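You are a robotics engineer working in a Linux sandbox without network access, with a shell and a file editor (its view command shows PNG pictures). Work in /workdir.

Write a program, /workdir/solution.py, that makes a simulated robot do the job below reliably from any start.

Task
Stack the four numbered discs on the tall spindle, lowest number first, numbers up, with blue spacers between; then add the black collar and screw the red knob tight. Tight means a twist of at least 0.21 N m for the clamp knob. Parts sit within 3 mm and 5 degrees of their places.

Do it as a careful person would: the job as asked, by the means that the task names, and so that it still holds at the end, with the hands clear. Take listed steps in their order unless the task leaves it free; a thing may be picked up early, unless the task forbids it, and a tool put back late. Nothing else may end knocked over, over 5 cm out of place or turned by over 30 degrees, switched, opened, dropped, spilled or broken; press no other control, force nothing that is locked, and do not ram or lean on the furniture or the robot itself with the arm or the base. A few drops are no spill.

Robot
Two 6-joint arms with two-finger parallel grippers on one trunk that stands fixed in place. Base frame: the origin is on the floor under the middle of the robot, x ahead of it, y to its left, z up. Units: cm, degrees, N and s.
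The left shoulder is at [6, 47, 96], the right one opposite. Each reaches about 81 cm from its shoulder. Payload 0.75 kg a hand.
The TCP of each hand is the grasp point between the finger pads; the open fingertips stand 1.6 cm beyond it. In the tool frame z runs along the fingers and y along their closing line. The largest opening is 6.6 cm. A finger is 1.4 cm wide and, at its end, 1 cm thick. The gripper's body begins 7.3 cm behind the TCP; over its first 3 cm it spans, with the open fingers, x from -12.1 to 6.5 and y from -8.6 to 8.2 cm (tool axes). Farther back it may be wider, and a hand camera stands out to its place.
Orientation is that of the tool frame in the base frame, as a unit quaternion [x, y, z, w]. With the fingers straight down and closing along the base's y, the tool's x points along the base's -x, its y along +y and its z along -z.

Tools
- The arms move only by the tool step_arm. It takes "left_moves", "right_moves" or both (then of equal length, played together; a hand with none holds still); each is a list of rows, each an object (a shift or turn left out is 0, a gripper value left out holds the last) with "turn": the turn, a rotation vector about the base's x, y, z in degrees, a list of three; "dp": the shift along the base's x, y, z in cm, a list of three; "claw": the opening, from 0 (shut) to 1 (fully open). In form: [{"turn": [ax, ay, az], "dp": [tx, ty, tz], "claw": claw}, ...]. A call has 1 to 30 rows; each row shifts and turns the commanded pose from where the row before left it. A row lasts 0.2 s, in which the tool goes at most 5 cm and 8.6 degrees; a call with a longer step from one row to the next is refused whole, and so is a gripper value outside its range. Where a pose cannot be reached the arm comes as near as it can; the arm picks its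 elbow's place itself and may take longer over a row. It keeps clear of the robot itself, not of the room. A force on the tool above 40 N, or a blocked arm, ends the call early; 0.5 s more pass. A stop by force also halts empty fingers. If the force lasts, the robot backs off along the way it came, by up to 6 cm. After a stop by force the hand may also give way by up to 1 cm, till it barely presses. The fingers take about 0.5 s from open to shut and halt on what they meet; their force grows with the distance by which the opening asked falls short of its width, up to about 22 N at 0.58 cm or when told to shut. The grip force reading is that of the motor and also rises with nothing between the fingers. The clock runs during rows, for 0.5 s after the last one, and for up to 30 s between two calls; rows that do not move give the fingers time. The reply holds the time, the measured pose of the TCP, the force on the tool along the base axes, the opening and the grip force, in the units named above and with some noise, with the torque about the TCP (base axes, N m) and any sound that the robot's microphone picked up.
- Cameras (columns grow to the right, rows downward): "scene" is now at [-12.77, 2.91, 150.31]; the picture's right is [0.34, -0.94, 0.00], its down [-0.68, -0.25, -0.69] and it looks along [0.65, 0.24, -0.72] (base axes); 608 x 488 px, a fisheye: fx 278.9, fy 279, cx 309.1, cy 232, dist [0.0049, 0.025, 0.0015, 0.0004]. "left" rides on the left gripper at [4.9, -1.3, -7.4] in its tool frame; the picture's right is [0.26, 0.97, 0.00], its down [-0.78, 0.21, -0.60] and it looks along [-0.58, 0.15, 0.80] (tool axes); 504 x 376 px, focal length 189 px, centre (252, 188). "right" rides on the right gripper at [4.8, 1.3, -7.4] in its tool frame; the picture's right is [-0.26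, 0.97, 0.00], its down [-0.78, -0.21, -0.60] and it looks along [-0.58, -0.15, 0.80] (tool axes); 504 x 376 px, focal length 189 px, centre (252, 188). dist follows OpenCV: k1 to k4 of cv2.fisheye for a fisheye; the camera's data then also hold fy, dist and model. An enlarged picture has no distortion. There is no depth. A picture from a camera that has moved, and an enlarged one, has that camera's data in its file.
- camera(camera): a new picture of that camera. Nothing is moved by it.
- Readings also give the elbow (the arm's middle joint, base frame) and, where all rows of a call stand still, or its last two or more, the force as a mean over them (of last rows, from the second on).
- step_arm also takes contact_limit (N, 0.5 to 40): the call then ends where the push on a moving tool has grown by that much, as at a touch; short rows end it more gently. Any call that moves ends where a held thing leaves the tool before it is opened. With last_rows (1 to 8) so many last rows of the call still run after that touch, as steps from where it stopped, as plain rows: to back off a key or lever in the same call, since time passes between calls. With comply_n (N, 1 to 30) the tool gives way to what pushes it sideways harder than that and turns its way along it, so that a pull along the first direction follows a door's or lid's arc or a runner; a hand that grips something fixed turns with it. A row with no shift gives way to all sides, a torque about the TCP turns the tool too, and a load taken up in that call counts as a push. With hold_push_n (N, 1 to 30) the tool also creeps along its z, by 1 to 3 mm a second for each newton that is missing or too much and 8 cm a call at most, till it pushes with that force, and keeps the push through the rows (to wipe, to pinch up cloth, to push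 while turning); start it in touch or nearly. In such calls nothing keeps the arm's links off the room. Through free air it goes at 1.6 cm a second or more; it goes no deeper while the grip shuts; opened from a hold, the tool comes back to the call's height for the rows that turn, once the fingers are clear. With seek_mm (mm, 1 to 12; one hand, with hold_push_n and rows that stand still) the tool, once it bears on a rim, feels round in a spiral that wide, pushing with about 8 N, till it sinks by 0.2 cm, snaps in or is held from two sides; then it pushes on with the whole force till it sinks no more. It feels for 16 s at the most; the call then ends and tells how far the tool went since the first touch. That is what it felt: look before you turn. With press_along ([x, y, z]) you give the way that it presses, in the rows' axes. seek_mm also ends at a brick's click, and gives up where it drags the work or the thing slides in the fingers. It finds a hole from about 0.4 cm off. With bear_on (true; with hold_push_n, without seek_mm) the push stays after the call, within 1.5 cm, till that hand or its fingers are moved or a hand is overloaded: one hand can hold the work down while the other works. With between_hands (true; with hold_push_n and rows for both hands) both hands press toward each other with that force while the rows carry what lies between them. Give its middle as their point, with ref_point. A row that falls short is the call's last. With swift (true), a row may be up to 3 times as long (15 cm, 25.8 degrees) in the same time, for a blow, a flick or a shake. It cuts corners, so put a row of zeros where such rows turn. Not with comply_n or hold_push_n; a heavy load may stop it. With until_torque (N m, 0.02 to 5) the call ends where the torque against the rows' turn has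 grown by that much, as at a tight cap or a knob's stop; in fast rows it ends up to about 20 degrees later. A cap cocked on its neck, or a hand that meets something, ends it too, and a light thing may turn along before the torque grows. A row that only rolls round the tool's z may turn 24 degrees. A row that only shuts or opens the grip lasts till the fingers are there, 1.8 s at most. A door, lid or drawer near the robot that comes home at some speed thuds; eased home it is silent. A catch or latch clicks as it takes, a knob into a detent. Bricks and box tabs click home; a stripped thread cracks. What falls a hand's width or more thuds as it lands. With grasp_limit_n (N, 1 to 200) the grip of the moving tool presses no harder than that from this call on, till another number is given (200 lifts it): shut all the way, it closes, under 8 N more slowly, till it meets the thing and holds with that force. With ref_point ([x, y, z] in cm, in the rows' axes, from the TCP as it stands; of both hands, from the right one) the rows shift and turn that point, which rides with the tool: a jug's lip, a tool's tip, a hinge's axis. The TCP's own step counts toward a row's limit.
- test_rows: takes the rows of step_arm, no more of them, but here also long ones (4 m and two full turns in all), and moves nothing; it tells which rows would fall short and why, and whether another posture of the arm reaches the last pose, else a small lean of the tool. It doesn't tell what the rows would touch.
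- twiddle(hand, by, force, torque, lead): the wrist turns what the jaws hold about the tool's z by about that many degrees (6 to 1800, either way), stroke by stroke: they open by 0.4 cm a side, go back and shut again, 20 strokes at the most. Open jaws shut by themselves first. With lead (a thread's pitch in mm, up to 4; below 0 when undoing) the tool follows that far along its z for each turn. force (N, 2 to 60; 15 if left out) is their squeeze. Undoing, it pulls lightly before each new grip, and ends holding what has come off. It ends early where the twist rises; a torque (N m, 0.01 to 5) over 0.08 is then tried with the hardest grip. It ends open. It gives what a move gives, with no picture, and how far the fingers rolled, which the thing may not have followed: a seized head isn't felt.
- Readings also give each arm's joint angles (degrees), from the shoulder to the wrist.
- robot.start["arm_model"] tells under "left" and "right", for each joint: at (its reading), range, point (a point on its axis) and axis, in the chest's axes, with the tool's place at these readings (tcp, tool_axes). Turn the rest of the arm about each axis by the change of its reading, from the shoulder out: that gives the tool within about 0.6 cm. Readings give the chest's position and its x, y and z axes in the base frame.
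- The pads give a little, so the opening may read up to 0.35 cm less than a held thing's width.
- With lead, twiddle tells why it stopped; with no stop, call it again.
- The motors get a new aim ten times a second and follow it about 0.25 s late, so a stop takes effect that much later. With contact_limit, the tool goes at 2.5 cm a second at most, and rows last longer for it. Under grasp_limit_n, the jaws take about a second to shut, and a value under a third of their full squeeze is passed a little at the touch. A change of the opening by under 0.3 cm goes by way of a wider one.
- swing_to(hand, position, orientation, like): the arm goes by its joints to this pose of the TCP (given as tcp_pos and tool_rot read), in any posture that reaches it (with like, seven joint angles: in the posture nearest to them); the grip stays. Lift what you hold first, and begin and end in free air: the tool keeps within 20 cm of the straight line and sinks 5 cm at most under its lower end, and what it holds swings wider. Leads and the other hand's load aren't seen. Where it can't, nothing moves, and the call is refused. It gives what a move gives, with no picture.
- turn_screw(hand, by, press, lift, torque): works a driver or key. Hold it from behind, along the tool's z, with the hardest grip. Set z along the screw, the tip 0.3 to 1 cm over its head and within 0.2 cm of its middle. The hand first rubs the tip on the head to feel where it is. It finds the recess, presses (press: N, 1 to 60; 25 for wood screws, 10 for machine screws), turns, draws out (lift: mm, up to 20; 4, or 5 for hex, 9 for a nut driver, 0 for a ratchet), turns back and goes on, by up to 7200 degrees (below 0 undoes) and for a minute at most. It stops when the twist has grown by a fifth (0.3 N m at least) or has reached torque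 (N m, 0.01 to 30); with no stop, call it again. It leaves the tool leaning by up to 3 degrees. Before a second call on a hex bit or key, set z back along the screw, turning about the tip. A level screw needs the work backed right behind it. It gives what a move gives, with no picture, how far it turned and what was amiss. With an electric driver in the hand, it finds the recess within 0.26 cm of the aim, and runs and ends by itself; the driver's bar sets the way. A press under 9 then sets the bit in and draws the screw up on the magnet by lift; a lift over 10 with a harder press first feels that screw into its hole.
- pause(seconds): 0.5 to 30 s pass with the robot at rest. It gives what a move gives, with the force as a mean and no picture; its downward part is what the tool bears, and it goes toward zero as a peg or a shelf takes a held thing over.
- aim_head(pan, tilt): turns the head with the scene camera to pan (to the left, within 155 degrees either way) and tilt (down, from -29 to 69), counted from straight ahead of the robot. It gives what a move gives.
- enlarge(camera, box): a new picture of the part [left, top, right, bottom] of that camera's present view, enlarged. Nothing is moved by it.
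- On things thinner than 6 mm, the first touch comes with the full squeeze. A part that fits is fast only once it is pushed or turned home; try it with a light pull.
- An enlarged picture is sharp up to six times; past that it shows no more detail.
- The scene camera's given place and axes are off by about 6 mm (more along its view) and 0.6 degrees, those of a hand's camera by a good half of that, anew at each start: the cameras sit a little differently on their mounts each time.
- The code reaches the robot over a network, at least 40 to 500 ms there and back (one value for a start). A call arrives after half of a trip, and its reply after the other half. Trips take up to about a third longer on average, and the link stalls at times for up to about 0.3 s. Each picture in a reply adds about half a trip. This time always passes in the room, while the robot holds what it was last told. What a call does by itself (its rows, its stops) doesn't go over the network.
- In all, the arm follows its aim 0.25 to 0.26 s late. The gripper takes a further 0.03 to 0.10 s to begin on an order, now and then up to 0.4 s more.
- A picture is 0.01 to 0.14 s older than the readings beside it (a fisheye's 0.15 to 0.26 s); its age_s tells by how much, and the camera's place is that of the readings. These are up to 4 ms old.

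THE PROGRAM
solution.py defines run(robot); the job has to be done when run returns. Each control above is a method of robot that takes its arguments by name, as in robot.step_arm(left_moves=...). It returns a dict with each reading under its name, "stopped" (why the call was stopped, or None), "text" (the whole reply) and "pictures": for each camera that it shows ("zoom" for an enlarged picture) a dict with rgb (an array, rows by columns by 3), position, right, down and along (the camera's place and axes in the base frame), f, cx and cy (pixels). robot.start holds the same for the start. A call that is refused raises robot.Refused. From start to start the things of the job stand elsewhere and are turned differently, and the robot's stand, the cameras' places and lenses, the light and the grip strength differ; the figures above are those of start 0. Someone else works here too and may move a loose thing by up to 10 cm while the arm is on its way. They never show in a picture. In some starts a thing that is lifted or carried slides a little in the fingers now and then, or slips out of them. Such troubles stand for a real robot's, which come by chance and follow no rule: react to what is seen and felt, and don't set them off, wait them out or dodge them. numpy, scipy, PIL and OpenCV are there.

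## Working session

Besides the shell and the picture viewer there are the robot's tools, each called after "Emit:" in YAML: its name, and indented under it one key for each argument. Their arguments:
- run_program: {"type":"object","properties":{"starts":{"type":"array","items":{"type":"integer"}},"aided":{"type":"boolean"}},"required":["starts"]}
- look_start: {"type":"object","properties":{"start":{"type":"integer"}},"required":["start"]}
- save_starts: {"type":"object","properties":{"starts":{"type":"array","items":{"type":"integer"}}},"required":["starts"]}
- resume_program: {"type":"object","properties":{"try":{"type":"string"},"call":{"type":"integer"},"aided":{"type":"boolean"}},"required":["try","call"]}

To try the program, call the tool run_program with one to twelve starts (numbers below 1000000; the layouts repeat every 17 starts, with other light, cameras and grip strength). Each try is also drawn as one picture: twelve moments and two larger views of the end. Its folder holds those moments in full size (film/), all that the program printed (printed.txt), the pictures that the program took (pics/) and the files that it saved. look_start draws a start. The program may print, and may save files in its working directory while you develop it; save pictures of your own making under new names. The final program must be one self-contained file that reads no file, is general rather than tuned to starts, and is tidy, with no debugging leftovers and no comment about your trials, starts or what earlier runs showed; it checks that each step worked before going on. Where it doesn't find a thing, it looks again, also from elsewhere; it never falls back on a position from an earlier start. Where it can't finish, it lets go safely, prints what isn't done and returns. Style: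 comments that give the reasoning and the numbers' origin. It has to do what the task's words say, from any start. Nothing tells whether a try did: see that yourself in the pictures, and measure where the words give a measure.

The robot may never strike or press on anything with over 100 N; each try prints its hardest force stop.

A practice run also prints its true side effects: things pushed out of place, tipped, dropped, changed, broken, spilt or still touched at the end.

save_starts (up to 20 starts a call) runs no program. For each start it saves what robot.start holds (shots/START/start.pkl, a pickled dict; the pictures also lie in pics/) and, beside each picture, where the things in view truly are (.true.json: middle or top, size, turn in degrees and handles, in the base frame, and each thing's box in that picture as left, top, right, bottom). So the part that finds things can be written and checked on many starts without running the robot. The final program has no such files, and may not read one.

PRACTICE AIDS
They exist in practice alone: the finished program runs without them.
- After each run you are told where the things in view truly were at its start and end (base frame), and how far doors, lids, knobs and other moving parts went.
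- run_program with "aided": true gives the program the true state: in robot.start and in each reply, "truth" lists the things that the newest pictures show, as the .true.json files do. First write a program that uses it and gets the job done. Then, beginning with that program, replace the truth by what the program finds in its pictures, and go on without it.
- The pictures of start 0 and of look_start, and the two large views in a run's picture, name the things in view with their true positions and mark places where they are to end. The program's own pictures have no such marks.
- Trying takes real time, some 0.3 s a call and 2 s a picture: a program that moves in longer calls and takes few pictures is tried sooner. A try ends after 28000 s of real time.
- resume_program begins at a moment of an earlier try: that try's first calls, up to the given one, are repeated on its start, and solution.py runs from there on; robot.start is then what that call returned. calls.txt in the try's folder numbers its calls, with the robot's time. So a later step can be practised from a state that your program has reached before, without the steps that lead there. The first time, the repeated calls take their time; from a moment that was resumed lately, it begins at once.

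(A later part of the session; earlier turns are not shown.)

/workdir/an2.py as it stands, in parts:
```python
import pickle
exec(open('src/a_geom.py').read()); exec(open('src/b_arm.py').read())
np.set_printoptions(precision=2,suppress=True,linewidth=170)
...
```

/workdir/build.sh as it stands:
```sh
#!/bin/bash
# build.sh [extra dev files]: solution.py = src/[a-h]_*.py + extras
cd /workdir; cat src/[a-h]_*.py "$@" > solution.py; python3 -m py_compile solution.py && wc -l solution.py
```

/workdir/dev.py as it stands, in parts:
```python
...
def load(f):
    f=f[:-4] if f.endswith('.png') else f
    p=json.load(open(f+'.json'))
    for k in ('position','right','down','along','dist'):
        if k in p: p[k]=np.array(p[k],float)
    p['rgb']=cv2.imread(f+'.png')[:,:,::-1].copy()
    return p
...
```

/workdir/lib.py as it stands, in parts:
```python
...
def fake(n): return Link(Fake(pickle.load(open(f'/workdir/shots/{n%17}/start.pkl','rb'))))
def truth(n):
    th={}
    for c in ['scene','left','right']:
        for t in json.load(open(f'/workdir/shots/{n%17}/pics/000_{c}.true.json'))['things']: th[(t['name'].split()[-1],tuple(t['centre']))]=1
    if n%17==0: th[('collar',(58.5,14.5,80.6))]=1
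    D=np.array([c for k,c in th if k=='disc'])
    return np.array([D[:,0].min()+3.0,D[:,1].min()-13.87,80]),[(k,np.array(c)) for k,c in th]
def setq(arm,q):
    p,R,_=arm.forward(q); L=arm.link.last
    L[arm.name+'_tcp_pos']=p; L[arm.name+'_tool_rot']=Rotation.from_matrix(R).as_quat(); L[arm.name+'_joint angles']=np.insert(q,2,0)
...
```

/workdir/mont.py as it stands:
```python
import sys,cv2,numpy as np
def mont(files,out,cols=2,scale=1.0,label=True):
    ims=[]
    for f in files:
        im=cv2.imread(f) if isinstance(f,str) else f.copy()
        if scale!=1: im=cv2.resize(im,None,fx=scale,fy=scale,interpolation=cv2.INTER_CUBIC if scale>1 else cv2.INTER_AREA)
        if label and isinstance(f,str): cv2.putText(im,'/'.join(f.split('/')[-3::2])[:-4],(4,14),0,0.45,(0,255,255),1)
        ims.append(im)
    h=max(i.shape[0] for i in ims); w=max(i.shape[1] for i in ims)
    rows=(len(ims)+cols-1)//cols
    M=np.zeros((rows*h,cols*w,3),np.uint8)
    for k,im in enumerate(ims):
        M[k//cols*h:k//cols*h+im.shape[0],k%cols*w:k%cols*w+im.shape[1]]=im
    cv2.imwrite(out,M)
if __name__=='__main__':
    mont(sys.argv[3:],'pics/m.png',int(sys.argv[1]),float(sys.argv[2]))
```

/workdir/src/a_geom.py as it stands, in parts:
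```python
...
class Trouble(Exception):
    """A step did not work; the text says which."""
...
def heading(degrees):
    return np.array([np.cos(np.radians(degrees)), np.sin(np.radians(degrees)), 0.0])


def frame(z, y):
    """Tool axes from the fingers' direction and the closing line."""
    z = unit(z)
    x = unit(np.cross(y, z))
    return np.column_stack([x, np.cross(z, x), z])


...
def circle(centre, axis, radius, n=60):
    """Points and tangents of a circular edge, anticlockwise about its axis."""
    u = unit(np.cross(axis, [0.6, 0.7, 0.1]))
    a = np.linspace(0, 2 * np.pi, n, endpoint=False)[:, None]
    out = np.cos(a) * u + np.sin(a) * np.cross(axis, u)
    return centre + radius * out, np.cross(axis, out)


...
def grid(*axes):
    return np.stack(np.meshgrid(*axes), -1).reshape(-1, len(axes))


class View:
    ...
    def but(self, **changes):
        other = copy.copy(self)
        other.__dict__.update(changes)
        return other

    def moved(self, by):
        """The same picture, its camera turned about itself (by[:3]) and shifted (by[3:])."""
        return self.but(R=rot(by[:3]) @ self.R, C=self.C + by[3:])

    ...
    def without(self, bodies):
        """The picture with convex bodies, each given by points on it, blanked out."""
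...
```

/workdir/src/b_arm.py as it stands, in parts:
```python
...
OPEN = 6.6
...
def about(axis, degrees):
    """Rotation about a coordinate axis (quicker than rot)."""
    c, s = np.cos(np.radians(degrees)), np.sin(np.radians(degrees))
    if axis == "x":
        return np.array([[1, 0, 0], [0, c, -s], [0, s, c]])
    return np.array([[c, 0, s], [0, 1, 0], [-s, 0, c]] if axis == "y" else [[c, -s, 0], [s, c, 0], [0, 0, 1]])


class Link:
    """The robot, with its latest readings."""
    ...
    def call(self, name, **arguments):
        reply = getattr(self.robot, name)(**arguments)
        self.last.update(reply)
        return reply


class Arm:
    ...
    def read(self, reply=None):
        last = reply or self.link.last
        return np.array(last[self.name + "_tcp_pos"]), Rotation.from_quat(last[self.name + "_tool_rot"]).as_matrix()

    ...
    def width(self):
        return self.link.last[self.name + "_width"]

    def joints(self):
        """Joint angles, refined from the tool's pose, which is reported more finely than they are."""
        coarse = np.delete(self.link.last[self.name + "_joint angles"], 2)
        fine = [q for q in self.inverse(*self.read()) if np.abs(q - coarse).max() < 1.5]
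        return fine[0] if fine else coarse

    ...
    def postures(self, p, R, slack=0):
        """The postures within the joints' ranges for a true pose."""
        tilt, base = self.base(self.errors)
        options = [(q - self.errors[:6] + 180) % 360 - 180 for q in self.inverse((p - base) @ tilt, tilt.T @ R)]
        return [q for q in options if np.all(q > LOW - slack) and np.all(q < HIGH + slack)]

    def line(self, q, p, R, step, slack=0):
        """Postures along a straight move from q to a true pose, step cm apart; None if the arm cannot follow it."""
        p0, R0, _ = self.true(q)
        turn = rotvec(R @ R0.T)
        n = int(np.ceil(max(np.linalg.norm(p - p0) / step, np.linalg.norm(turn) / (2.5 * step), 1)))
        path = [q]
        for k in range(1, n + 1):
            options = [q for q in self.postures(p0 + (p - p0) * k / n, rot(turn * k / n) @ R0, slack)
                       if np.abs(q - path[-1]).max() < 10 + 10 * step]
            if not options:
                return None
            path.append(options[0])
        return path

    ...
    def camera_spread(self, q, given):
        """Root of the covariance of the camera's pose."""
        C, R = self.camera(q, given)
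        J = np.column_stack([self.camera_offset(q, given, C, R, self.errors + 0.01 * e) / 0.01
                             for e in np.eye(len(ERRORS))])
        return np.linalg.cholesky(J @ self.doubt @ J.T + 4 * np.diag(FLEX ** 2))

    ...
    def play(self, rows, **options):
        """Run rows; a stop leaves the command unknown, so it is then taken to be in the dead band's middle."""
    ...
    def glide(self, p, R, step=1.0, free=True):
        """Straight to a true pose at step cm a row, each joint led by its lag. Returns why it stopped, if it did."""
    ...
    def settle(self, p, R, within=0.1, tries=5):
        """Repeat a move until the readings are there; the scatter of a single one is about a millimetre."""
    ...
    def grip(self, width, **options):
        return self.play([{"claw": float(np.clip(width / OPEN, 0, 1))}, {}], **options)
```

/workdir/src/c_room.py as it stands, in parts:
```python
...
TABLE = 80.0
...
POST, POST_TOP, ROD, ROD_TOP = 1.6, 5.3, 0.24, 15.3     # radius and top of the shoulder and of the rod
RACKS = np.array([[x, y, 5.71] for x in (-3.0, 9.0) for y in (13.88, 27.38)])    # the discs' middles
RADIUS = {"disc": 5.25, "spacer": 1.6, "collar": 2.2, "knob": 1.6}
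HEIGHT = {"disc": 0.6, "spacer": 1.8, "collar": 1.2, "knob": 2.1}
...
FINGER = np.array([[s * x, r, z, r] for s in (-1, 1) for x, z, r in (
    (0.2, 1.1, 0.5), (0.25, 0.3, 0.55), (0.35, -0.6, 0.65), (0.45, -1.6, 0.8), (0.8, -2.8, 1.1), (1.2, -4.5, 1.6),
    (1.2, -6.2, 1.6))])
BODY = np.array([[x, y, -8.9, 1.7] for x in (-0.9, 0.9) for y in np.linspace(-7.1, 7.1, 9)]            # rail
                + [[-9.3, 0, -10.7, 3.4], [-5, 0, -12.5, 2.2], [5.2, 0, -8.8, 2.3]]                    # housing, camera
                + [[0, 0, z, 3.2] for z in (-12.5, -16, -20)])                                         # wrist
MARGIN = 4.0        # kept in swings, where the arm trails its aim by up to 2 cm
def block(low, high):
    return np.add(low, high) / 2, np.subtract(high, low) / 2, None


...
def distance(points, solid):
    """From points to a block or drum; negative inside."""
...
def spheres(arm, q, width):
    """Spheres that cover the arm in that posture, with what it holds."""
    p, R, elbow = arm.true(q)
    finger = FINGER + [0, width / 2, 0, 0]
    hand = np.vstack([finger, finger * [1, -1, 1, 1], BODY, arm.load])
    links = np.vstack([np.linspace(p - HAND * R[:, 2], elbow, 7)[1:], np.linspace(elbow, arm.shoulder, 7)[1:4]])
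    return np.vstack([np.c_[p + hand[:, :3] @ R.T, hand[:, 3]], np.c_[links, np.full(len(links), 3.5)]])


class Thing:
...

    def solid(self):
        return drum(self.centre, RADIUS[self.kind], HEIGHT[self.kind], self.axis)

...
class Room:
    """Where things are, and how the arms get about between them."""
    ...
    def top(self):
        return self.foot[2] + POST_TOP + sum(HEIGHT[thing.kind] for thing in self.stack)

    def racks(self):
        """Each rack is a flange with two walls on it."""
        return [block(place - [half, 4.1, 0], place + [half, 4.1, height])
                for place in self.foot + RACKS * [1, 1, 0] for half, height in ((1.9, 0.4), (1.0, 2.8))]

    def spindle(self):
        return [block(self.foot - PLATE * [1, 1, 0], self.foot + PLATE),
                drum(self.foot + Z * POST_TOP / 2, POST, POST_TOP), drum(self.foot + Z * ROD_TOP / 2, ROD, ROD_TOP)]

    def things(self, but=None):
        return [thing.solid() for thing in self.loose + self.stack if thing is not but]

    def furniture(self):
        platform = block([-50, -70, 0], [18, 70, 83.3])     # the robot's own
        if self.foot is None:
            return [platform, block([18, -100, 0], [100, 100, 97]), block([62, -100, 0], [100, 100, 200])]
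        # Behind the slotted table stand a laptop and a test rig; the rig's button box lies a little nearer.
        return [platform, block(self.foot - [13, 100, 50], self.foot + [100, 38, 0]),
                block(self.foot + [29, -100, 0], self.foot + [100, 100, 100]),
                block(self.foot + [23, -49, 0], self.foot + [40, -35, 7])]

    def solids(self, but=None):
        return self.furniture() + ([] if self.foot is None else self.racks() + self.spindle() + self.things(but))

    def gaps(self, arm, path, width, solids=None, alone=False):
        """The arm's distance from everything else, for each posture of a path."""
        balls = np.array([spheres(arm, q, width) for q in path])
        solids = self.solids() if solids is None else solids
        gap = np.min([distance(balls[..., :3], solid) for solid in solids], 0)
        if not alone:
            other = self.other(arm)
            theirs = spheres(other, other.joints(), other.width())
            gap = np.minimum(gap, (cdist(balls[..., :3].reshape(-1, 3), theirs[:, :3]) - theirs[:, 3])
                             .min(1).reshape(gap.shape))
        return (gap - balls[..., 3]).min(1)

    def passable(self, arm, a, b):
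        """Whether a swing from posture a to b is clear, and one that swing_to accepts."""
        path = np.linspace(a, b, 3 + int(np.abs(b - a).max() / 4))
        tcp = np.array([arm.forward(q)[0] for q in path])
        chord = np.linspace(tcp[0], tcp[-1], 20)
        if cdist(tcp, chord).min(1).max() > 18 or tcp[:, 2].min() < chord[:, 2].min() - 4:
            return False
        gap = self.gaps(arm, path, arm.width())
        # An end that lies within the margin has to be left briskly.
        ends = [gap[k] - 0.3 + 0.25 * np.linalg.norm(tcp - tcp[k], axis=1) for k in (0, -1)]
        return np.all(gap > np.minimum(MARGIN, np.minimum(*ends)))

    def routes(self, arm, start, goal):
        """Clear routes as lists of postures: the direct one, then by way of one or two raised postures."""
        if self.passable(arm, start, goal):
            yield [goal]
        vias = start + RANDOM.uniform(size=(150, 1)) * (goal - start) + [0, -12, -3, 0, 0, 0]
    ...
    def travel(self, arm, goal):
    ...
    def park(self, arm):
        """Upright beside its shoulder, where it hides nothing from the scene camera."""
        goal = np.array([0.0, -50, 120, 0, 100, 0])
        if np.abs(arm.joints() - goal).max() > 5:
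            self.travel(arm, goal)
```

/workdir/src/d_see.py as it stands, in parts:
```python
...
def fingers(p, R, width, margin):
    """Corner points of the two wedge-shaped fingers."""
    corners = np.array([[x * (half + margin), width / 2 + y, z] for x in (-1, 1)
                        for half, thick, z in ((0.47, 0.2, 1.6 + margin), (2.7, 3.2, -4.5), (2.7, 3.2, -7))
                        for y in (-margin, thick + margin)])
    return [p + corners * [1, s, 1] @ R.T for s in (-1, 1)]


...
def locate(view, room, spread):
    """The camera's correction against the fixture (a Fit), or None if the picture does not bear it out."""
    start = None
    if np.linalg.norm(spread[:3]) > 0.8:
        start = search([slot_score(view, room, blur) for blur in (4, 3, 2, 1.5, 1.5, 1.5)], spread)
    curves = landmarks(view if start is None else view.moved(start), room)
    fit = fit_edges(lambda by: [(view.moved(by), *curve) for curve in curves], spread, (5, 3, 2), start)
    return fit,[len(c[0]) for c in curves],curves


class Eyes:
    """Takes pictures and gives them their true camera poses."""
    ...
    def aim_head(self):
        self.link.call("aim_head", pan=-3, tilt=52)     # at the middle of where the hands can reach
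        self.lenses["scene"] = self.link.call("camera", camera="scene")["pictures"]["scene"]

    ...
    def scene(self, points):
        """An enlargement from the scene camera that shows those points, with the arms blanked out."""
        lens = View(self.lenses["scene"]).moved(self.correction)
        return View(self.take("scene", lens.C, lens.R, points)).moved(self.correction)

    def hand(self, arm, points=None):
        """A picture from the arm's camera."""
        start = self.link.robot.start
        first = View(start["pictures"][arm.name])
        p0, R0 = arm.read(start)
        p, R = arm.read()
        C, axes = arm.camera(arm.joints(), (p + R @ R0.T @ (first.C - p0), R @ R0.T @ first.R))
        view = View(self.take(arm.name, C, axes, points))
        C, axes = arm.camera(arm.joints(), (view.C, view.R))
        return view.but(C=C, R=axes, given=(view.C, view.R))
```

```bash
cd /workdir; python3 - <<'E'
s=open('src/c_room.py').read()
old=s[s.index('    def furniture(self):'):s.index('    def passable(')]
new='''    def furniture(self):
        platform = block([-50, -70, 0], [18, 70, 83.3])     # the robot's own
        if self.foot is None:
            return [platform, block([18, -100, 0], [100, 100, 97]), block([62, -100, 0], [100, 100, 200])]
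        # Behind the slotted table stand a laptop and a test rig; the rig's button box lies a little nearer.
        return [platform, block(self.foot + [29, -100, 0], self.foot + [100, 100, 100]),
                block(self.foot + [23, -49, 0], self.foot + [40, -35, 7])] + self.racks() + self.spindle()

    def gaps(self, arm, path, width, working=None):
        """The arm's distance from everything else, for each posture of a path.

        When it is working on a thing, that thing does not count, nor does what the fingers are meant to come close to.
        """
        balls = np.array([spheres(arm, q, width) for q in path])
        if working:
            balls = balls[:, :balls.shape[1] - len(arm.load)]
        points = balls[..., :3]
        floor = np.min([points[..., 2] - TABLE] + [distance(points, thing.solid()) for thing in self.stack], 0)
        if working:
            floor[:, :2 * len(FINGER)] = np.inf
        solids = self.furniture() + [thing.solid() for thing in self.loose if thing is not working]
        other = self.other(arm)
        theirs = spheres(other, other.joints(), other.width())
        theirs = theirs[:len(theirs) - len(other.load)] if working else theirs
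        apart = (cdist(points.reshape(-1, 3), theirs[:, :3]) - theirs[:, 3]).min(1).reshape(floor.shape)
        return (np.min([floor, apart] + [distance(points, solid) for solid in solids], 0) - balls[..., 3]).min(1)

    def way(self, arm, poses, width, working):
        """The best Way to go straight through the poses (TCP, axes), or None."""
        ways = []
        for q in arm.postures(*poses[0]):
            path = [q]
            for pose in poses[1:]:
                path = path and arm.line(path[-1], *pose, 2.0, before=path[:-1])
            # With the wrist straight, small moves of the tool need large ones of two joints.
            bent = np.abs(np.array(path)[:, 4]).min() if path else 0
            if bent > 12:
                gap = self.gaps(arm, path, width, working).min()
                merit = min(gap, 3) - max(35 - bent, 0) / 20 - np.abs(q - arm.joints()).sum() / 1000
                ways.append(Way(merit - abs(q[3]) / 400, gap, q, poses))
        return best(ways)

'''
s=s.replace(old,new)
s=s.replace('''    hand = np.vstack([finger, finger * [1, -1, 1, 1], BODY, arm.load])
''','''    hand = np.vstack([finger, finger * [1, -1, 1, 1], BODY])
''').replace('''    return np.vstack([np.c_[p + hand[:, :3] @ R.T, hand[:, 3]], np.c_[links, np.full(len(links), 3.5)]])
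''','''    hand, load = (np.c_[p + balls[:, :3] @ R.T, balls[:, 3]] for balls in (hand, arm.load))
    return np.vstack([hand, np.c_[links, np.full(len(links), 3.5)], load])


# A straight path through poses, begun in posture q; gap is its least clearance.
Way = collections.namedtuple("Way", "merit gap q poses")


def best(ways):
    return max(filter(None, ways), key=lambda way: way.merit, default=None)
''')
open('src/c_room.py','w').write(s)
s=open('src/b_arm.py').read()
s=s.replace("def line(self, q, p, R, step, slack=0):","def line(self, q, p, R, step, slack=0, before=()):").replace("        path = [q]\n        for k in range(1, n + 1):","        path = [*before, q]\n        for k in range(1, n + 1):")
open('src/b_arm.py','w').write(s)
s=open('src/d_see.py').read()
s=s.replace('''    return fit,[len(c[0]) for c in curves],curves
''','''    wanted = np.array([len(points) for points, _, _ in curves])
    # Slots alone would fit just as well one slot over, or anywhere along them.
    if fit.hits[0] > max(0.55 * wanted[0], 40) and fit.hits[1:].sum() > max(0.35 * wanted[1:].sum(), 10):
        return fit
    return None
''').replace('''        return view.but(C=C, R=axes, given=(view.C, view.R))
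''','''        return view.but(C=C, R=axes, given=(view.C, view.R))

    def sight(self, arm):
        """A picture from an empty hand, which also goes into the arm's calibration if the fixture shows in it."""
        view, q = self.hand(arm), arm.joints()
        view = view.without(fingers(*arm.pose(), arm.width(), 0.5))
        for _ in range(2):      # the search is a random one
            fit = locate(view, self.room, arm.camera_spread(q, view.given))
            if fit:
                view = view.moved(fit.x)
                arm.calibrate(q, view.given, view.C, view.R, fit.covariance)
                break
        return view
''')
open('src/d_see.py','w').write(s)
E
cat > src/e_job.py <<'E'


# ---------------------------------------------------------------- the job

DEEP = 4.2          # TCP to a held disc's middle: the fingertips then stay 1 cm clear of a spacer under it
HANDOVER = np.array([33.0, 0, 108])     # in easy reach of both hands, and above everything on the table
# (bearing from the shoulder's side, lean, roll) of the calibration views. Rolls part the camera's mounting from the
# joints' errors, and leans part the joints from each other.
LOOKOUTS = [(0, 20, 0), (0, 20, -90), (0, 20, 90), (0, 20, 160), (45, 50, 180), (20, 35, 60), (-35, 50, 0),
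            (-60, 45, 90)]


def pointing(bearing, lean):
    """Tool axes for fingers that lean out of the vertical toward a bearing, about their level closing line."""
    return frame(-Z, heading(bearing + 90)) @ about("y", -lean)


class Job:
    def __init__(self, robot):
        self.link = Link(robot)
        self.room = Room(self.link)
        self.eyes = Eyes(self.room)
        self.left, self.right = self.room.left, self.room.right

    def look_from(self, arm, target, bearing, lean, roll):
        """Point the tool at a target from about 22 cm off, leaning more if need be. False if it cannot be done."""
        bearing = np.degrees(np.arctan2(*(target - arm.shoulder)[1::-1])) + arm.side * bearing
        for more, away in itertools.product((0, 10, 20, 30), (22, 26, 30)):
            R = pointing(bearing, lean + more) @ about("z", roll)
            options = [q for q in arm.postures(target - away * R[:, 2], R)
                       if abs(q[4]) > 12 and self.room.gaps(arm, [q], OPEN)[0] > MARGIN]
            if options:
                self.room.travel(arm, min(options, key=lambda q: np.abs(q - arm.joints()).sum()))
                return True
        return False

    def calibrate(self, arm, target):
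        for lookout in LOOKOUTS:
            if self.look_from(arm, self.room.foot + target, *lookout):
                self.eyes.sight(arm)
        if len(arm.sightings) < 5:
            raise Trouble(f"the {arm.name} camera does not find the fixture")
        self.room.park(arm)

    # ------------------------------------------------------------ discs

    def rack_way(self, arm, disc):
        """How to grip a disc by its rim, and lift it out: the fingers come in within the disc's plane."""
        ways = []
        for lean, side in itertools.product(range(-70, 71, 10), (1, -1)):
            R = frame(about("x", lean) @ -Z, side * X)
            p = disc.centre - DEEP * R[:, 2]
            way = self.room.way(arm, [(p - 6 * R[:, 2], R), (p, R), (p + 3.5 * Z, R), (p + 6 * Z - 2 * R[:, 2], R)],
                                3.0, disc)
            ways.append(way and way._replace(merit=way.merit - abs(lean) / 100))
        return best(ways)

    def disc_way(self, disc, up):
        """How the right hand lowers a disc over the rod and draws back; up is the tool's y that has to be on top."""
        ways = []
        for bearing in range(40, 171, 10):
            R = frame(heading(bearing), up * Z)
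            p = self.room.foot * [1, 1, 0] - DEEP * R[:, 2]
            low = max(self.room.top() + 0.8, TABLE + 9.8)       # the hand's rail hangs 8.6 below the TCP
            ways.append(self.room.way(self.right, [(p + (TABLE + ROD_TOP + 5) * Z, R), (p + low * Z, R),
                                                   (p + low * Z - 5 * R[:, 2], R)], 0.6, disc))
        return best(ways)
E
cat > t.py <<'E'
exec(open('/workdir/lib.py').read())
for n in (0,1,2,3,4,5,6,8,10,13,14,15):
    j=Job(fake(n).robot); r=j.room; S,th=truth(n); r.foot=S; r.loose=[Thing(k,c) for k,c in th]
    for a in(r.left,r.right): setq(a,np.array([0.0, -50, 120, 0, 100, 0]))
    print(n,S[:2],end=' ')
    for i in (2,0+1,0,3):
        d=min((t for t in r.loose if t.kind=='disc'),key=lambda t:np.linalg.norm(t.centre-S-RACKS[i]))
        for a in(r.right,r.left):
            w=j.rack_way(a,d); print(a.name[0],'-' if not w else '%.1f@%d%s'%(w.gap,np.degrees(np.arctan2(w.poses[0][1][1,2],-w.poses[0][1][2,2])).round(),'+' if w.poses[0][1][0,1]>0 else '-'),end=' ')
        print('|',end=' '); r.loose.remove(d)
    print()
    r.loose=[Thing(k,c) for k,c in th]
    for up in(1,-1):
        w=j.disc_way(d,up); print('     ',up,w and (round(w.gap,1),w.q.round(),np.degrees(np.arctan2(*w.poses[0][1][1::-1,2])).round()),end='')
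    print()
E
time python3 t.py
```

```text
0 [42.8  -0.57] r - l 5.6@-10+ | r - l 5.7@0+ | r 0.5@40- l 4.1@0+ | r - l 5.7@0+ | 
      1 (np.float64(1.0), array([ 53.,  18., 120.,   4., -48.,  88.]), np.float64(50.0))      -1 (np.float64(1.0), array([ 53.,  18., 120.,   4., -48., -92.]), np.float64(50.0))
1 [ 32.8  -20.57] r 5.7@0- l 1.5@-30+ | r 5.6@10- l 5.7@0+ | r 5.7@0- l 5.6@-10+ | r 5.2@30- l 5.7@0+ | 
      1 (np.float64(1.0), array([ 13.,  35.,  90.,  67., 119., -41.]), np.float64(140.0))      -1 (np.float64(1.0), array([ 13.,  35.,  90.,  67., 119., 139.]), np.float64(140.0))
2 [ 32.8  -10.57] r 5.4@20- l 5.6@-10+ | r 1.5@30- l 5.7@0+ | r 5.7@0- l 4.1@0+ | r 4.4@50- l 5.7@0+ | 
      1 (np.float64(1.0), array([ 23.,  34.,  92.,  80., 104., -37.]), np.float64(130.0))      -1 (np.float64(1.0), array([ 22.,  27., 103.,  85.,  96., 139.]), np.float64(120.0))
3 [ 42.8  -15.57] r 4.7@30- l -0.8@-40+ | r 1.5@30- l 5.7@0+ | r 5.0@10- l 5.6@-10+ | r 0.9@60- l 5.6@-10+ | 
      1 (np.float64(1.0), array([ 41.,   4., 143.,   1., -57.,  89.]), np.float64(40.0))      -1 (np.float64(1.0), array([ 41.,   4., 143.,   1., -57., -91.]), np.float64(40.0))
4 [ 42.8  -20.57] r 5.4@20- l -2.6@-50+ | r 3.7@20- l 5.7@0+ | r 5.7@0- l 5.4@-20+ | r 4.4@50- l 5.4@-20+ | 
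      1 (np.float64(1.0), array([ 31.,  -0., 149., -11., -59.,  95.]), np.float64(40.0))      -1 (np.float64(1.0), array([ 31.,  -0., 149., -11., -59., -85.]), np.float64(40.0))
5 [ 47.8  -15.57] r 2.3@40- l -2.6@-50+ | r -0.8@40- l 5.7@0+ | r 5.0@10- l 5.4@-20+ | r - l 5.2@-30+ | 
      1 (np.float64(1.0), array([ 34.,   9., 135.,  -7., -55.,  94.]), np.float64(40.0))      -1 (np.float64(1.0), array([ 34.,   9., 135.,  -7., -55., -86.]), np.float64(40.0))
6 [ 42.8  -10.57] r 2.3@40- l 1.5@-30+ | r -0.8@40- l 5.7@0+ | r 3.0@20- l 4.1@0+ | r - l 5.7@0+ | 
      1 (np.float64(1.0), array([ 49.,   9., 136.,  11., -55.,  84.]), np.float64(40.0))      -1 (np.float64(1.0), array([ 49.,   9., 136.,  11., -55., -96.]), np.float64(40.0))
8 [ 37.8  -15.57] r 5.4@20- l 1.5@-30+ | r 1.5@30- l 5.7@0+ | r 5.7@0- l 5.6@-10+ | r 4.4@50- l 5.7@0+ | 
      1 (np.float64(1.0), array([ 50.,  -1., 150.,  12., -60.,  84.]), np.float64(40.0))      -1 (np.float64(1.0), array([ 50.,  -1., 150.,  12., -60., -96.]), np.float64(40.0))
10 [37.8  -5.57] r 2.2@40- l 5.7@0+ | r -2.6@50- l 5.7@0+ | r 3.0@20- l 4.1@0+ | r - l 5.7@0+ | 
      1 (np.float64(1.0), array([ 63.,  10., 133.,  28., -57.,  74.]), np.float64(40.0))      -1 (np.float64(1.0), array([  63.,   10.,  133.,   28.,  -57., -106.]), np.float64(40.0))
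13 [ 47.8  -10.57] r -0.0@60+ l -0.8@-40+ | r -2.6@50- l 5.7@0+ | r 3.0@20- l 5.6@-10+ | r - l 5.4@-20+ | 
      1 (np.float64(1.0), array([ 42.,  13., 128.,   2., -52.,  88.]), np.float64(40.0))      -1 (np.float64(1.0), array([ 42.,  13., 128.,   2., -52., -92.]), np.float64(40.0))
14 [32.8  -5.57] r 4.7@30- l 5.7@0+ | r -0.8@40- l 5.7@0+ | r 5.0@10- l 4.1@0+ | r 1.5@60- l 5.7@0+ | 
      1 (np.float64(1.0), array([ 28.,  37.,  85.,  84., 100., -33.]), np.float64(130.0))      -1 (np.float64(1.0), array([ 30.,  19., 119., -75., -77., -49.]), np.float64(100.0))
15 [ 37.8  -10.57] r 4.7@30- l 3.7@-20+ | r -0.8@40- l 5.7@0+ | r 5.0@10- l 4.1@0+ | r 1.4@60- l 5.7@0+ | 
      1 (np.float64(1.0), array([ 58.,   5., 142.,  21., -59.,  79.]), np.float64(40.0))      -1 (np.float64(1.0), array([  58.,    5.,  142.,   21.,  -59., -101.]), np.float64(40.0))
real	0m32.669s
user	0m32.580s
sys	0m0.168s
```

```bash
cd /workdir; python3 - <<'E'
s=open('src/c_room.py').read()
s=s.replace('''        if working:
            floor[:, :2 * len(FINGER)] = np.inf
''','''        if working:     # heights are known best, so a gap to what lies underneath counts threefold
            floor = 3 * floor - 2 * balls[..., 3]
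            floor[:, :2 * len(FINGER)] = np.inf
''')
open('src/c_room.py','w').write(s)
s=open('src/e_job.py').read()
s=s.replace('''        for lean, side in itertools.product(range(-70, 71, 10), (1, -1)):
            R = frame(about("x", lean) @ -Z, side * X)
            p = disc.centre - DEEP * R[:, 2]
''','''        # The left hand keeps the disc upright, so it may also grip off the middle, which clears a neighbour better.
        for lean, side, share in itertools.product(range(0, 66, 5), (1, -1), (1, 0.4) if arm is self.left else (1,)):
            R = frame(about("x", -arm.side * lean) @ -Z, side * X)
            p = disc.centre + DEEP * about("x", -arm.side * lean * share) @ Z
''').replace("way.merit - abs(lean) / 100))","way.merit - lean / 100 - (1 - share) / 2))")
s+='''
    def close_on(self, arm, thing):
        """Shut the fingers and note how the thing then lies in them."""
        arm.grip(0)
        p, R = arm.pose()
        thing.place, thing.up = (thing.centre - p) @ R * [1, 0, 1], thing.face @ R
        arm.load = np.c_[thing.place + thing.balls()[:, :3] @ frame(thing.up, [0.6, 0.7, 0.1]).T, thing.balls()[:, 3]]

    def pick(self, arm, thing, way, width):
        arm.grip(width)
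        self.room.travel(arm, way.q)
        self.note('before', arm, thing)
        arm.glide(*way.poses[1])
        arm.settle(*way.poses[1])
        self.close_on(arm, thing)
        self.note('gripped', arm, thing)
        self.room.loose.remove(thing)
        for pose in way.poses[2:]:
            arm.glide(*pose)
        self.note('lifted', arm, thing)

    def hand_over(self, disc, up):
        left, right, room = self.left, self.right, self.room
        R = frame(about("x", -55) @ -Z, -X * np.sign(disc.up[1]))
        p = HANDOVER - R @ disc.place
        room.travel(left, room.way(left, [(p, R), (p - 6 * R[:, 2], R)], 0.6, disc).q)
        self.note('offered', left, disc)
        p, R = left.pose()
        disc.centre, disc.face = p + R @ disc.place, R @ disc.up
        R2 = frame(np.cross(disc.face, about("x", -35) @ Z), up * disc.face)
        R2 = frame(R2[:, 2] * np.sign(R2[1, 2]), up * disc.face)
        p2 = disc.centre - DEEP * R2[:, 2]
        right.grip(3.0)
        room.travel(right, room.way(right, [(p2 - 8 * R2[:, 2], R2), (p2, R2)], 3.0, disc).q)
        self.note('taking', right, disc)
        right.glide(p2, R2)
        right.settle(p2, R2)
        self.close_on(right, disc)
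        left.grip(3.0)
        left.load = left.load[:0]
        left.glide(p - 7 * R[:, 2], R)
        self.note('taken', right, disc)
        room.park(left)

    def thread(self, thing, way):
        arm, room = self.right, self.room
        R = way.poses[0][1]
        room.travel(arm, way.q)
        self.note('above', arm, thing)
        at = lambda z: np.r_[room.foot[:2], z + HEIGHT[thing.kind] / 2] - R @ thing.place
        tip = TABLE + ROD_TOP
        arm.glide(at(tip + 0.5), R)
        arm.settle(at(tip + 0.4), R, 0.05)
        self.note('hover', arm, thing)
        e = self.cheat(arm, thing)
        arm.settle(at(tip + 0.4), R, 0.05)
        self.note('hover2', arm, thing)
        for dz in (0.1, -0.2, -0.5, -0.9):
            s = arm.glide(at(tip + dz), R, 0.15, free=False)
            self.say('down', dz, s, arm.pose()[0] - at(tip + dz), self.link.last['right_contact_force'], arm.width())
        self.note('on', arm, thing)
        return at

    def place_disc(self, disc):
        arm, room = self.right, self.room
        way = self.disc_way(disc, np.sign(disc.up[1]))
        at = self.thread(disc, way)
        R = way.poses[0][1]
        low = way.poses[1][0][2] - 0.3
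        s = arm.glide(at(low), R, 0.5, free=False)
        self.say('low', s, arm.pose()[0] - at(low), self.link.last['right_contact_force'])
        self.note('low', arm, disc)
        width = min(0.6 + 2 * (low - room.top() + 0.05), OPEN)
        arm.play([{"claw": w / OPEN} for w in np.linspace(0.6, width, 8)] + [{}])
        self.note('opened', arm, disc)
        arm.load = arm.load[:0]
        arm.glide(arm.pose()[0] - 5 * R[:, 2], R)
        self.stacked(disc)
        arm.glide(arm.pose()[0] + 6 * Z, R, 2)

    def stacked(self, thing):
        self.note('placed', self.right, thing)
        thing.centre, thing.axis = np.r_[self.room.foot[:2], self.room.top() + HEIGHT[thing.kind] / 2], 2
        self.room.stack.append(thing)

    def disc(self, disc):
        way = self.rack_way(self.right, disc)
        if way and way.gap > 2.5:
            self.pick(self.right, disc, way, 3.0)
        else:
            self.room.park(self.right)
            self.pick(self.left, disc, self.rack_way(self.left, disc), 3.0)
            self.hand_over(disc, -1)
        self.place_disc(disc)

    # ------------------------------------------------------------ small parts

    def part_pose(self, thing, centre, bearing, lean):
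        """The tool's pose for a small part: the fingertips reach to 0.25 cm above its underside."""
        R = pointing(bearing, lean)
        rise = HEIGHT[thing.kind] / 2 - 0.25 - 0.5 * abs(np.sin(np.radians(lean)))
        return centre - (1.6 - rise / np.cos(np.radians(lean))) * R[:, 2], R

    def table_way(self, arm, thing, lean):
        ways = []
        for bearing in range(0, 360, 15):
            p, R = self.part_pose(thing, thing.centre, bearing, lean)
            ways.append(self.room.way(arm, [(p - 7 * R[:, 2], R), (p, R), (p - 3 * R[:, 2] + 3 * Z, R)],
                                      2 * RADIUS[thing.kind] + 1.6, thing))
        return best(ways)

    def rod_way(self, thing, lean):
        ways = []
        for bearing in range(0, 360, 15):
            p, R = self.part_pose(thing, self.room.foot * [1, 1, 0] + Z * HEIGHT[thing.kind] / 2, bearing, lean)
            low = max(self.room.top(), TABLE + 7)
            ways.append(self.room.way(self.right, [(p + (TABLE + ROD_TOP + 3) * Z, R), (p + low * Z, R)],
                                      2 * RADIUS[thing.kind], thing))
        return best(ways)

    def part(self, thing):
        arm, room = self.right, self.room
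        for lean in (0, 15, -15, 30, -30):
            get, put = self.table_way(arm, thing, lean), self.rod_way(thing, lean)
            if get and put and get.gap > 0.7 and put.gap > 0.5:
                break
        self.say(thing, lean, get.gap, get.q, put.gap, put.q)
        self.pick(arm, thing, get, 2 * RADIUS[thing.kind] + 1.6)
        put = self.rod_way(thing, lean)
        R = put.poses[0][1]
        at = self.thread(thing, put)
        if thing.kind == "knob":
            return
        low = max(room.top() + 0.1, TABLE + 7)
        s = arm.glide(at(low), R, 0.5, free=False)
        self.say('low', s, arm.pose()[0] - at(low), self.link.last['right_contact_force'])
        arm.grip(2 * RADIUS[thing.kind] + 1.6)
        arm.load = arm.load[:0]
        arm.glide(*put.poses[0], 2)
        self.stacked(thing)
'''
open('src/e_job.py','w').write(s)
s=open('src/c_room.py').read()
s=s.replace('''
    def solid(self):''','''        self.face = -X if kind == "disc" else Z     # the side that is to end on top
        self.place = self.up = None                 # its middle and that side in tool axes, while it is held

    def balls(self):
        """Spheres that cover it, about its own middle and with z along its axis."""
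        radius, ball = RADIUS[self.kind], max(HEIGHT[self.kind] / 2, 1)
        return np.c_[circle(np.zeros(3), Z, radius - 0.8 * ball, int(4 * radius))[0], np.full(int(4 * radius), ball)]

    def solid(self):''')
s=s.replace('''    def solids(self, but=None):
        return self.furniture() + ([] if self.foot is None else self.racks() + self.spindle() + self.things(but))

''','')
open('src/c_room.py','w').write(s)
E
cat > src/x3.py <<'E'
import pickle,traceback
np.set_printoptions(precision=2,suppress=True,linewidth=170)
OUT=open('log.txt','w'); LOG=[]
def say(self,*a): print('%.0f'%self.link.last['time_s'],*a,file=OUT,flush=True)
def near(self,kind,c):
    T=[t for t in self.link.last['truth'] if kind in t['name']]
    return min(T,key=lambda t:np.linalg.norm(t['centre']-c)) if T else None
def note(self,tag,arm,thing):
    p,R=arm.pose(); c=thing.centre if tag in('before','taking') else p+R@thing.place
    if tag=='placed': c=self.room.foot+Z*8
    v=w=None
    if tag not in('gripped',):
        v=self.eyes.scene(c+grid([-4,4],[-4,4],[-4,4])); t=near(self,thing.kind,c)
        w=self.eyes.hand(arm); t=near(self,thing.kind,c) or t
        if tag in('hover2','above'): z=self.eyes.hand(arm,c+grid([-2,2],[-2,2],[-2,2]))
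        else: z=None
        LOG.append(dict(tag=tag,arm=arm.name,kind=thing.kind,c=c,p=p,R=R,q=arm.joints(),errors=arm.errors,width=arm.width(),truth=t,place=thing.place,up=thing.up,top=self.room.top(),
            views=[x and {k:(y.astype(np.uint8) if k=='rgb' else y) for k,y in x.__dict__.items() if k not in('tone','whole')} for x in(v,w,z)]))
    else: t=None
    L=self.link.last
    say(self,tag,arm.name,thing,'est',c,'err',t and (np.array(t['centre'])-c,t['tilt']),'w',arm.width(),'F',L[arm.name+'_contact_force'],L[arm.name+'_gripper_force'])
    self.t=t
def cheat(self,arm,thing):
    p,R=arm.pose(); thing.place=(np.array(self.t['centre'])-p)@R
Job.say,Job.note,Job.cheat=say,note,cheat
def run(robot):
    j=Job(robot); room=j.room; T=robot.start['truth']
    D=np.array([t['centre'] for t in T if 'disc' in t['name']]); S=np.array([D[:,0].min()+3.0,D[:,1].min()-13.88,80])
    try:
        for a in(room.right,room.left): room.park(a)
        j.eyes.aim_head(); room.foot=S
        discs=[Thing('disc',c,n) for c,n in zip(S+RACKS,(23,21,22,24))] if 0 else [Thing('disc',c,{(0,0):23,(1,0):21,(0,1):22,(1,1):24}[c[0]>S[0],c[1]>S[1]+20]) for c in S+RACKS]
        room.loose=discs+[Thing(t['name'].split()[-1],t['centre']) for t in T if 'disc' not in t['name']]
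        j.calibrate(j.right,np.array([0,0,2])); j.calibrate(j.left,np.array([3,19,2]))
        say(j,j.right.errors,j.left.errors,len(j.right.sightings),len(j.left.sightings))
        first=lambda k:[t for t in room.loose if t.kind==k][0]
        for d in sorted(discs,key=lambda d:d.number):
            j.disc(d); j.part(first('spacer' if d.number<24 else 'collar'))
        j.part(first('knob'))
        r=j.link.call('twiddle',hand='right',by=1800,lead=0.8,torque=0.3); say(j,r['text'])
    except Exception: say(j,traceback.format_exc())
    pickle.dump((S,LOG),open('log.pkl','wb'))
E
./build.sh src/x3.py; python3 t.py | grep '|'
```

```text
1013 solution.py
0 [42.8  -0.57] r - l 5.7@-5+ | r - l 5.7@0+ | r 0.6@35- l 4.1@0+ | r - l 5.7@0+ | 
1 [ 32.8  -20.57] r 5.7@0- l 3.3@-25+ | r 5.6@10- l 5.7@0+ | r 5.7@0- l 5.6@-10+ | r 5.3@25- l 5.7@0+ | 
2 [ 32.8  -10.57] r 5.5@15- l 5.7@-5+ | r 1.5@30- l 5.7@0+ | r 5.7@0- l 4.1@0+ | r 4.6@45- l 5.7@0+ | 
3 [ 42.8  -15.57] r 4.7@30- l 1.3@-35+ | r 1.5@30- l 5.7@0+ | r 5.7@5- l 5.6@-10+ | r 0.9@60- l 5.6@-10+ | 
4 [ 42.8  -20.57] r 5.4@20- l -1.6@-50+ | r 3.7@20- l 5.7@0+ | r 5.7@0- l 5.4@-20+ | r 4.6@45- l 5.4@-20+ | 
5 [ 47.8  -15.57] r 2.3@40- l -2.6@-50+ | r -0.8@40- l 5.7@0+ | r 5.0@10- l 5.4@-20+ | r - l 5.3@-25+ | 
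6 [ 42.8  -10.57] r 3.5@35- l 3.3@-25+ | r -0.8@40- l 5.7@0+ | r 3.9@15- l 4.1@0+ | r - l 5.7@0+ | 
8 [ 37.8  -15.57] r 5.5@15- l 3.3@-25+ | r 2.6@25- l 5.7@0+ | r 5.7@0- l 5.5@-5+ | r 4.6@45- l 5.7@0+ | 
10 [37.8  -5.57] r 3.5@35- l 5.7@0+ | r -2.0@45- l 5.7@0+ | r 3.9@15- l 4.1@0+ | r - l 5.7@0+ | 
13 [ 47.8  -10.57] r 0.1@55- l -0.8@-40+ | r -2.6@50- l 5.7@0+ | r 3.0@20- l 5.6@-10+ | r - l 5.5@-15+ | 
14 [32.8  -5.57] r 5.3@25- l 5.7@0+ | r -0.8@40- l 5.7@0+ | r 5.0@10- l 4.1@0+ | r 1.5@60- l 5.7@0+ | 
15 [ 37.8  -10.57] r 5.3@25- l 4.8@-15+ | r 0.3@35- l 5.7@0+ | r 5.7@5- l 4.1@0+ | r 1.4@60- l 5.7@0+ | 
```

Emit:
run_program:
  starts: [18,20]
  aided: true

```text
start 18: the program ran to its end; ended at 119 s after 91 calls; force stops 2, the hardest at 40 N; side effects: stack disc is still touched; picture: runs/009_start18/film.png
truly, at the start (base frame, cm): numbered disc middle [41.8, -6.7, 85.8], turned -90.0 degrees; spacer middle [32.7, -30.6, 80.9], turned 106.0 degrees; numbered disc middle [29.8, 6.8, 85.8], turned -90.0 degrees; spacer middle [28.5, -35.7, 80.9], turned -90.0 degrees; numbered disc middle [29.8, -6.7, 85.8], turned -90.0 degrees; spacer middle [28.5, -41.9, 80.9], turned -90.0 degrees; numbered disc middle [41.8, 6.8, 85.8], turned -90.0 degrees; clamp collar middle [42.7, -41.7, 80.6], turned -171.0 degrees; clamp knob middle [39.4, -33.3, 81.0], turned -138.0 degrees
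truly, at the end (base frame, cm): numbered disc middle [32.8, -20.5, 86.5], turned 106.0 degrees; spacer middle [32.7, -30.6, 80.9], turned 106.0 degrees; numbered disc middle [29.8, 6.8, 85.8], turned -90.0 degrees; spacer middle [28.5, -35.7, 80.9], turned -90.0 degrees; numbered disc middle [29.8, -6.7, 85.8], turned -90.0 degrees; spacer middle [28.5, -41.9, 80.9], turned -90.0 degrees; numbered disc middle [41.8, 6.8, 85.8], turned -90.0 degrees; clamp collar middle [42.7, -41.7, 80.6], turned -171.0 degrees; clamp knob middle [39.4, -33.3, 81.0], turned -138.0 degrees
truly, parts that move: enter key slides from 0 (shut) to 1 (open) mm: -0 at the start, -0 to -0 on the way, -0 at the end

start 20: the program ran to its end; ended at 549 s after 481 calls; force stops 0; side effects: stack knob is still touched; picture: runs/009_start20/film.png
truly, at the start (base frame, cm): numbered disc middle [51.8, -1.7, 85.8], turned -90.0 degrees; spacer middle [38.5, -24.5, 80.9], turned -90.0 degrees; numbered disc middle [39.8, 11.8, 85.8], turned -90.0 degrees; spacer middle [37.4, -34.6, 80.9], turned -178.0 degrees; numbered disc middle [39.8, -1.7, 85.8], turned -90.0 degrees; spacer middle [37.3, -45.3, 80.9], turned -31.0 degrees; numbered disc middle [51.8, 11.8, 85.8], turned -90.0 degrees; clamp collar middle [53.4, -29.3, 80.6], turned 59.0 degrees; clamp knob middle [37.7, -12.7, 81.0], turned 172.0 degrees
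truly, at the end (base frame, cm): numbered disc middle [42.8, -15.6, 85.8], turned -139.0 degrees; numbered disc middle [42.8, -15.5, 88.2], turned -63.0 degrees; numbered disc middle [42.8, -15.5, 90.6], turned -169.0 degrees; spacer middle [42.8, -15.5, 91.8], turned 9.0 degrees; numbered disc middle [42.8, -15.5, 93.0], turned -74.0 degrees; clamp collar middle [42.8, -15.5, 93.9], turned 59.0 degrees; clamp knob middle [42.8, -15.5, 95.9], turned -70.0 degrees
truly, parts that move: enter key slides from 0 (shut) to 1 (open) mm: -0 at the start, -0 to -0 on the way, -0 at the end; red button slides from 0 (shut) to 4 (open) mm: -0 at the start, -0 to -0 on the way, -0 at the end
```

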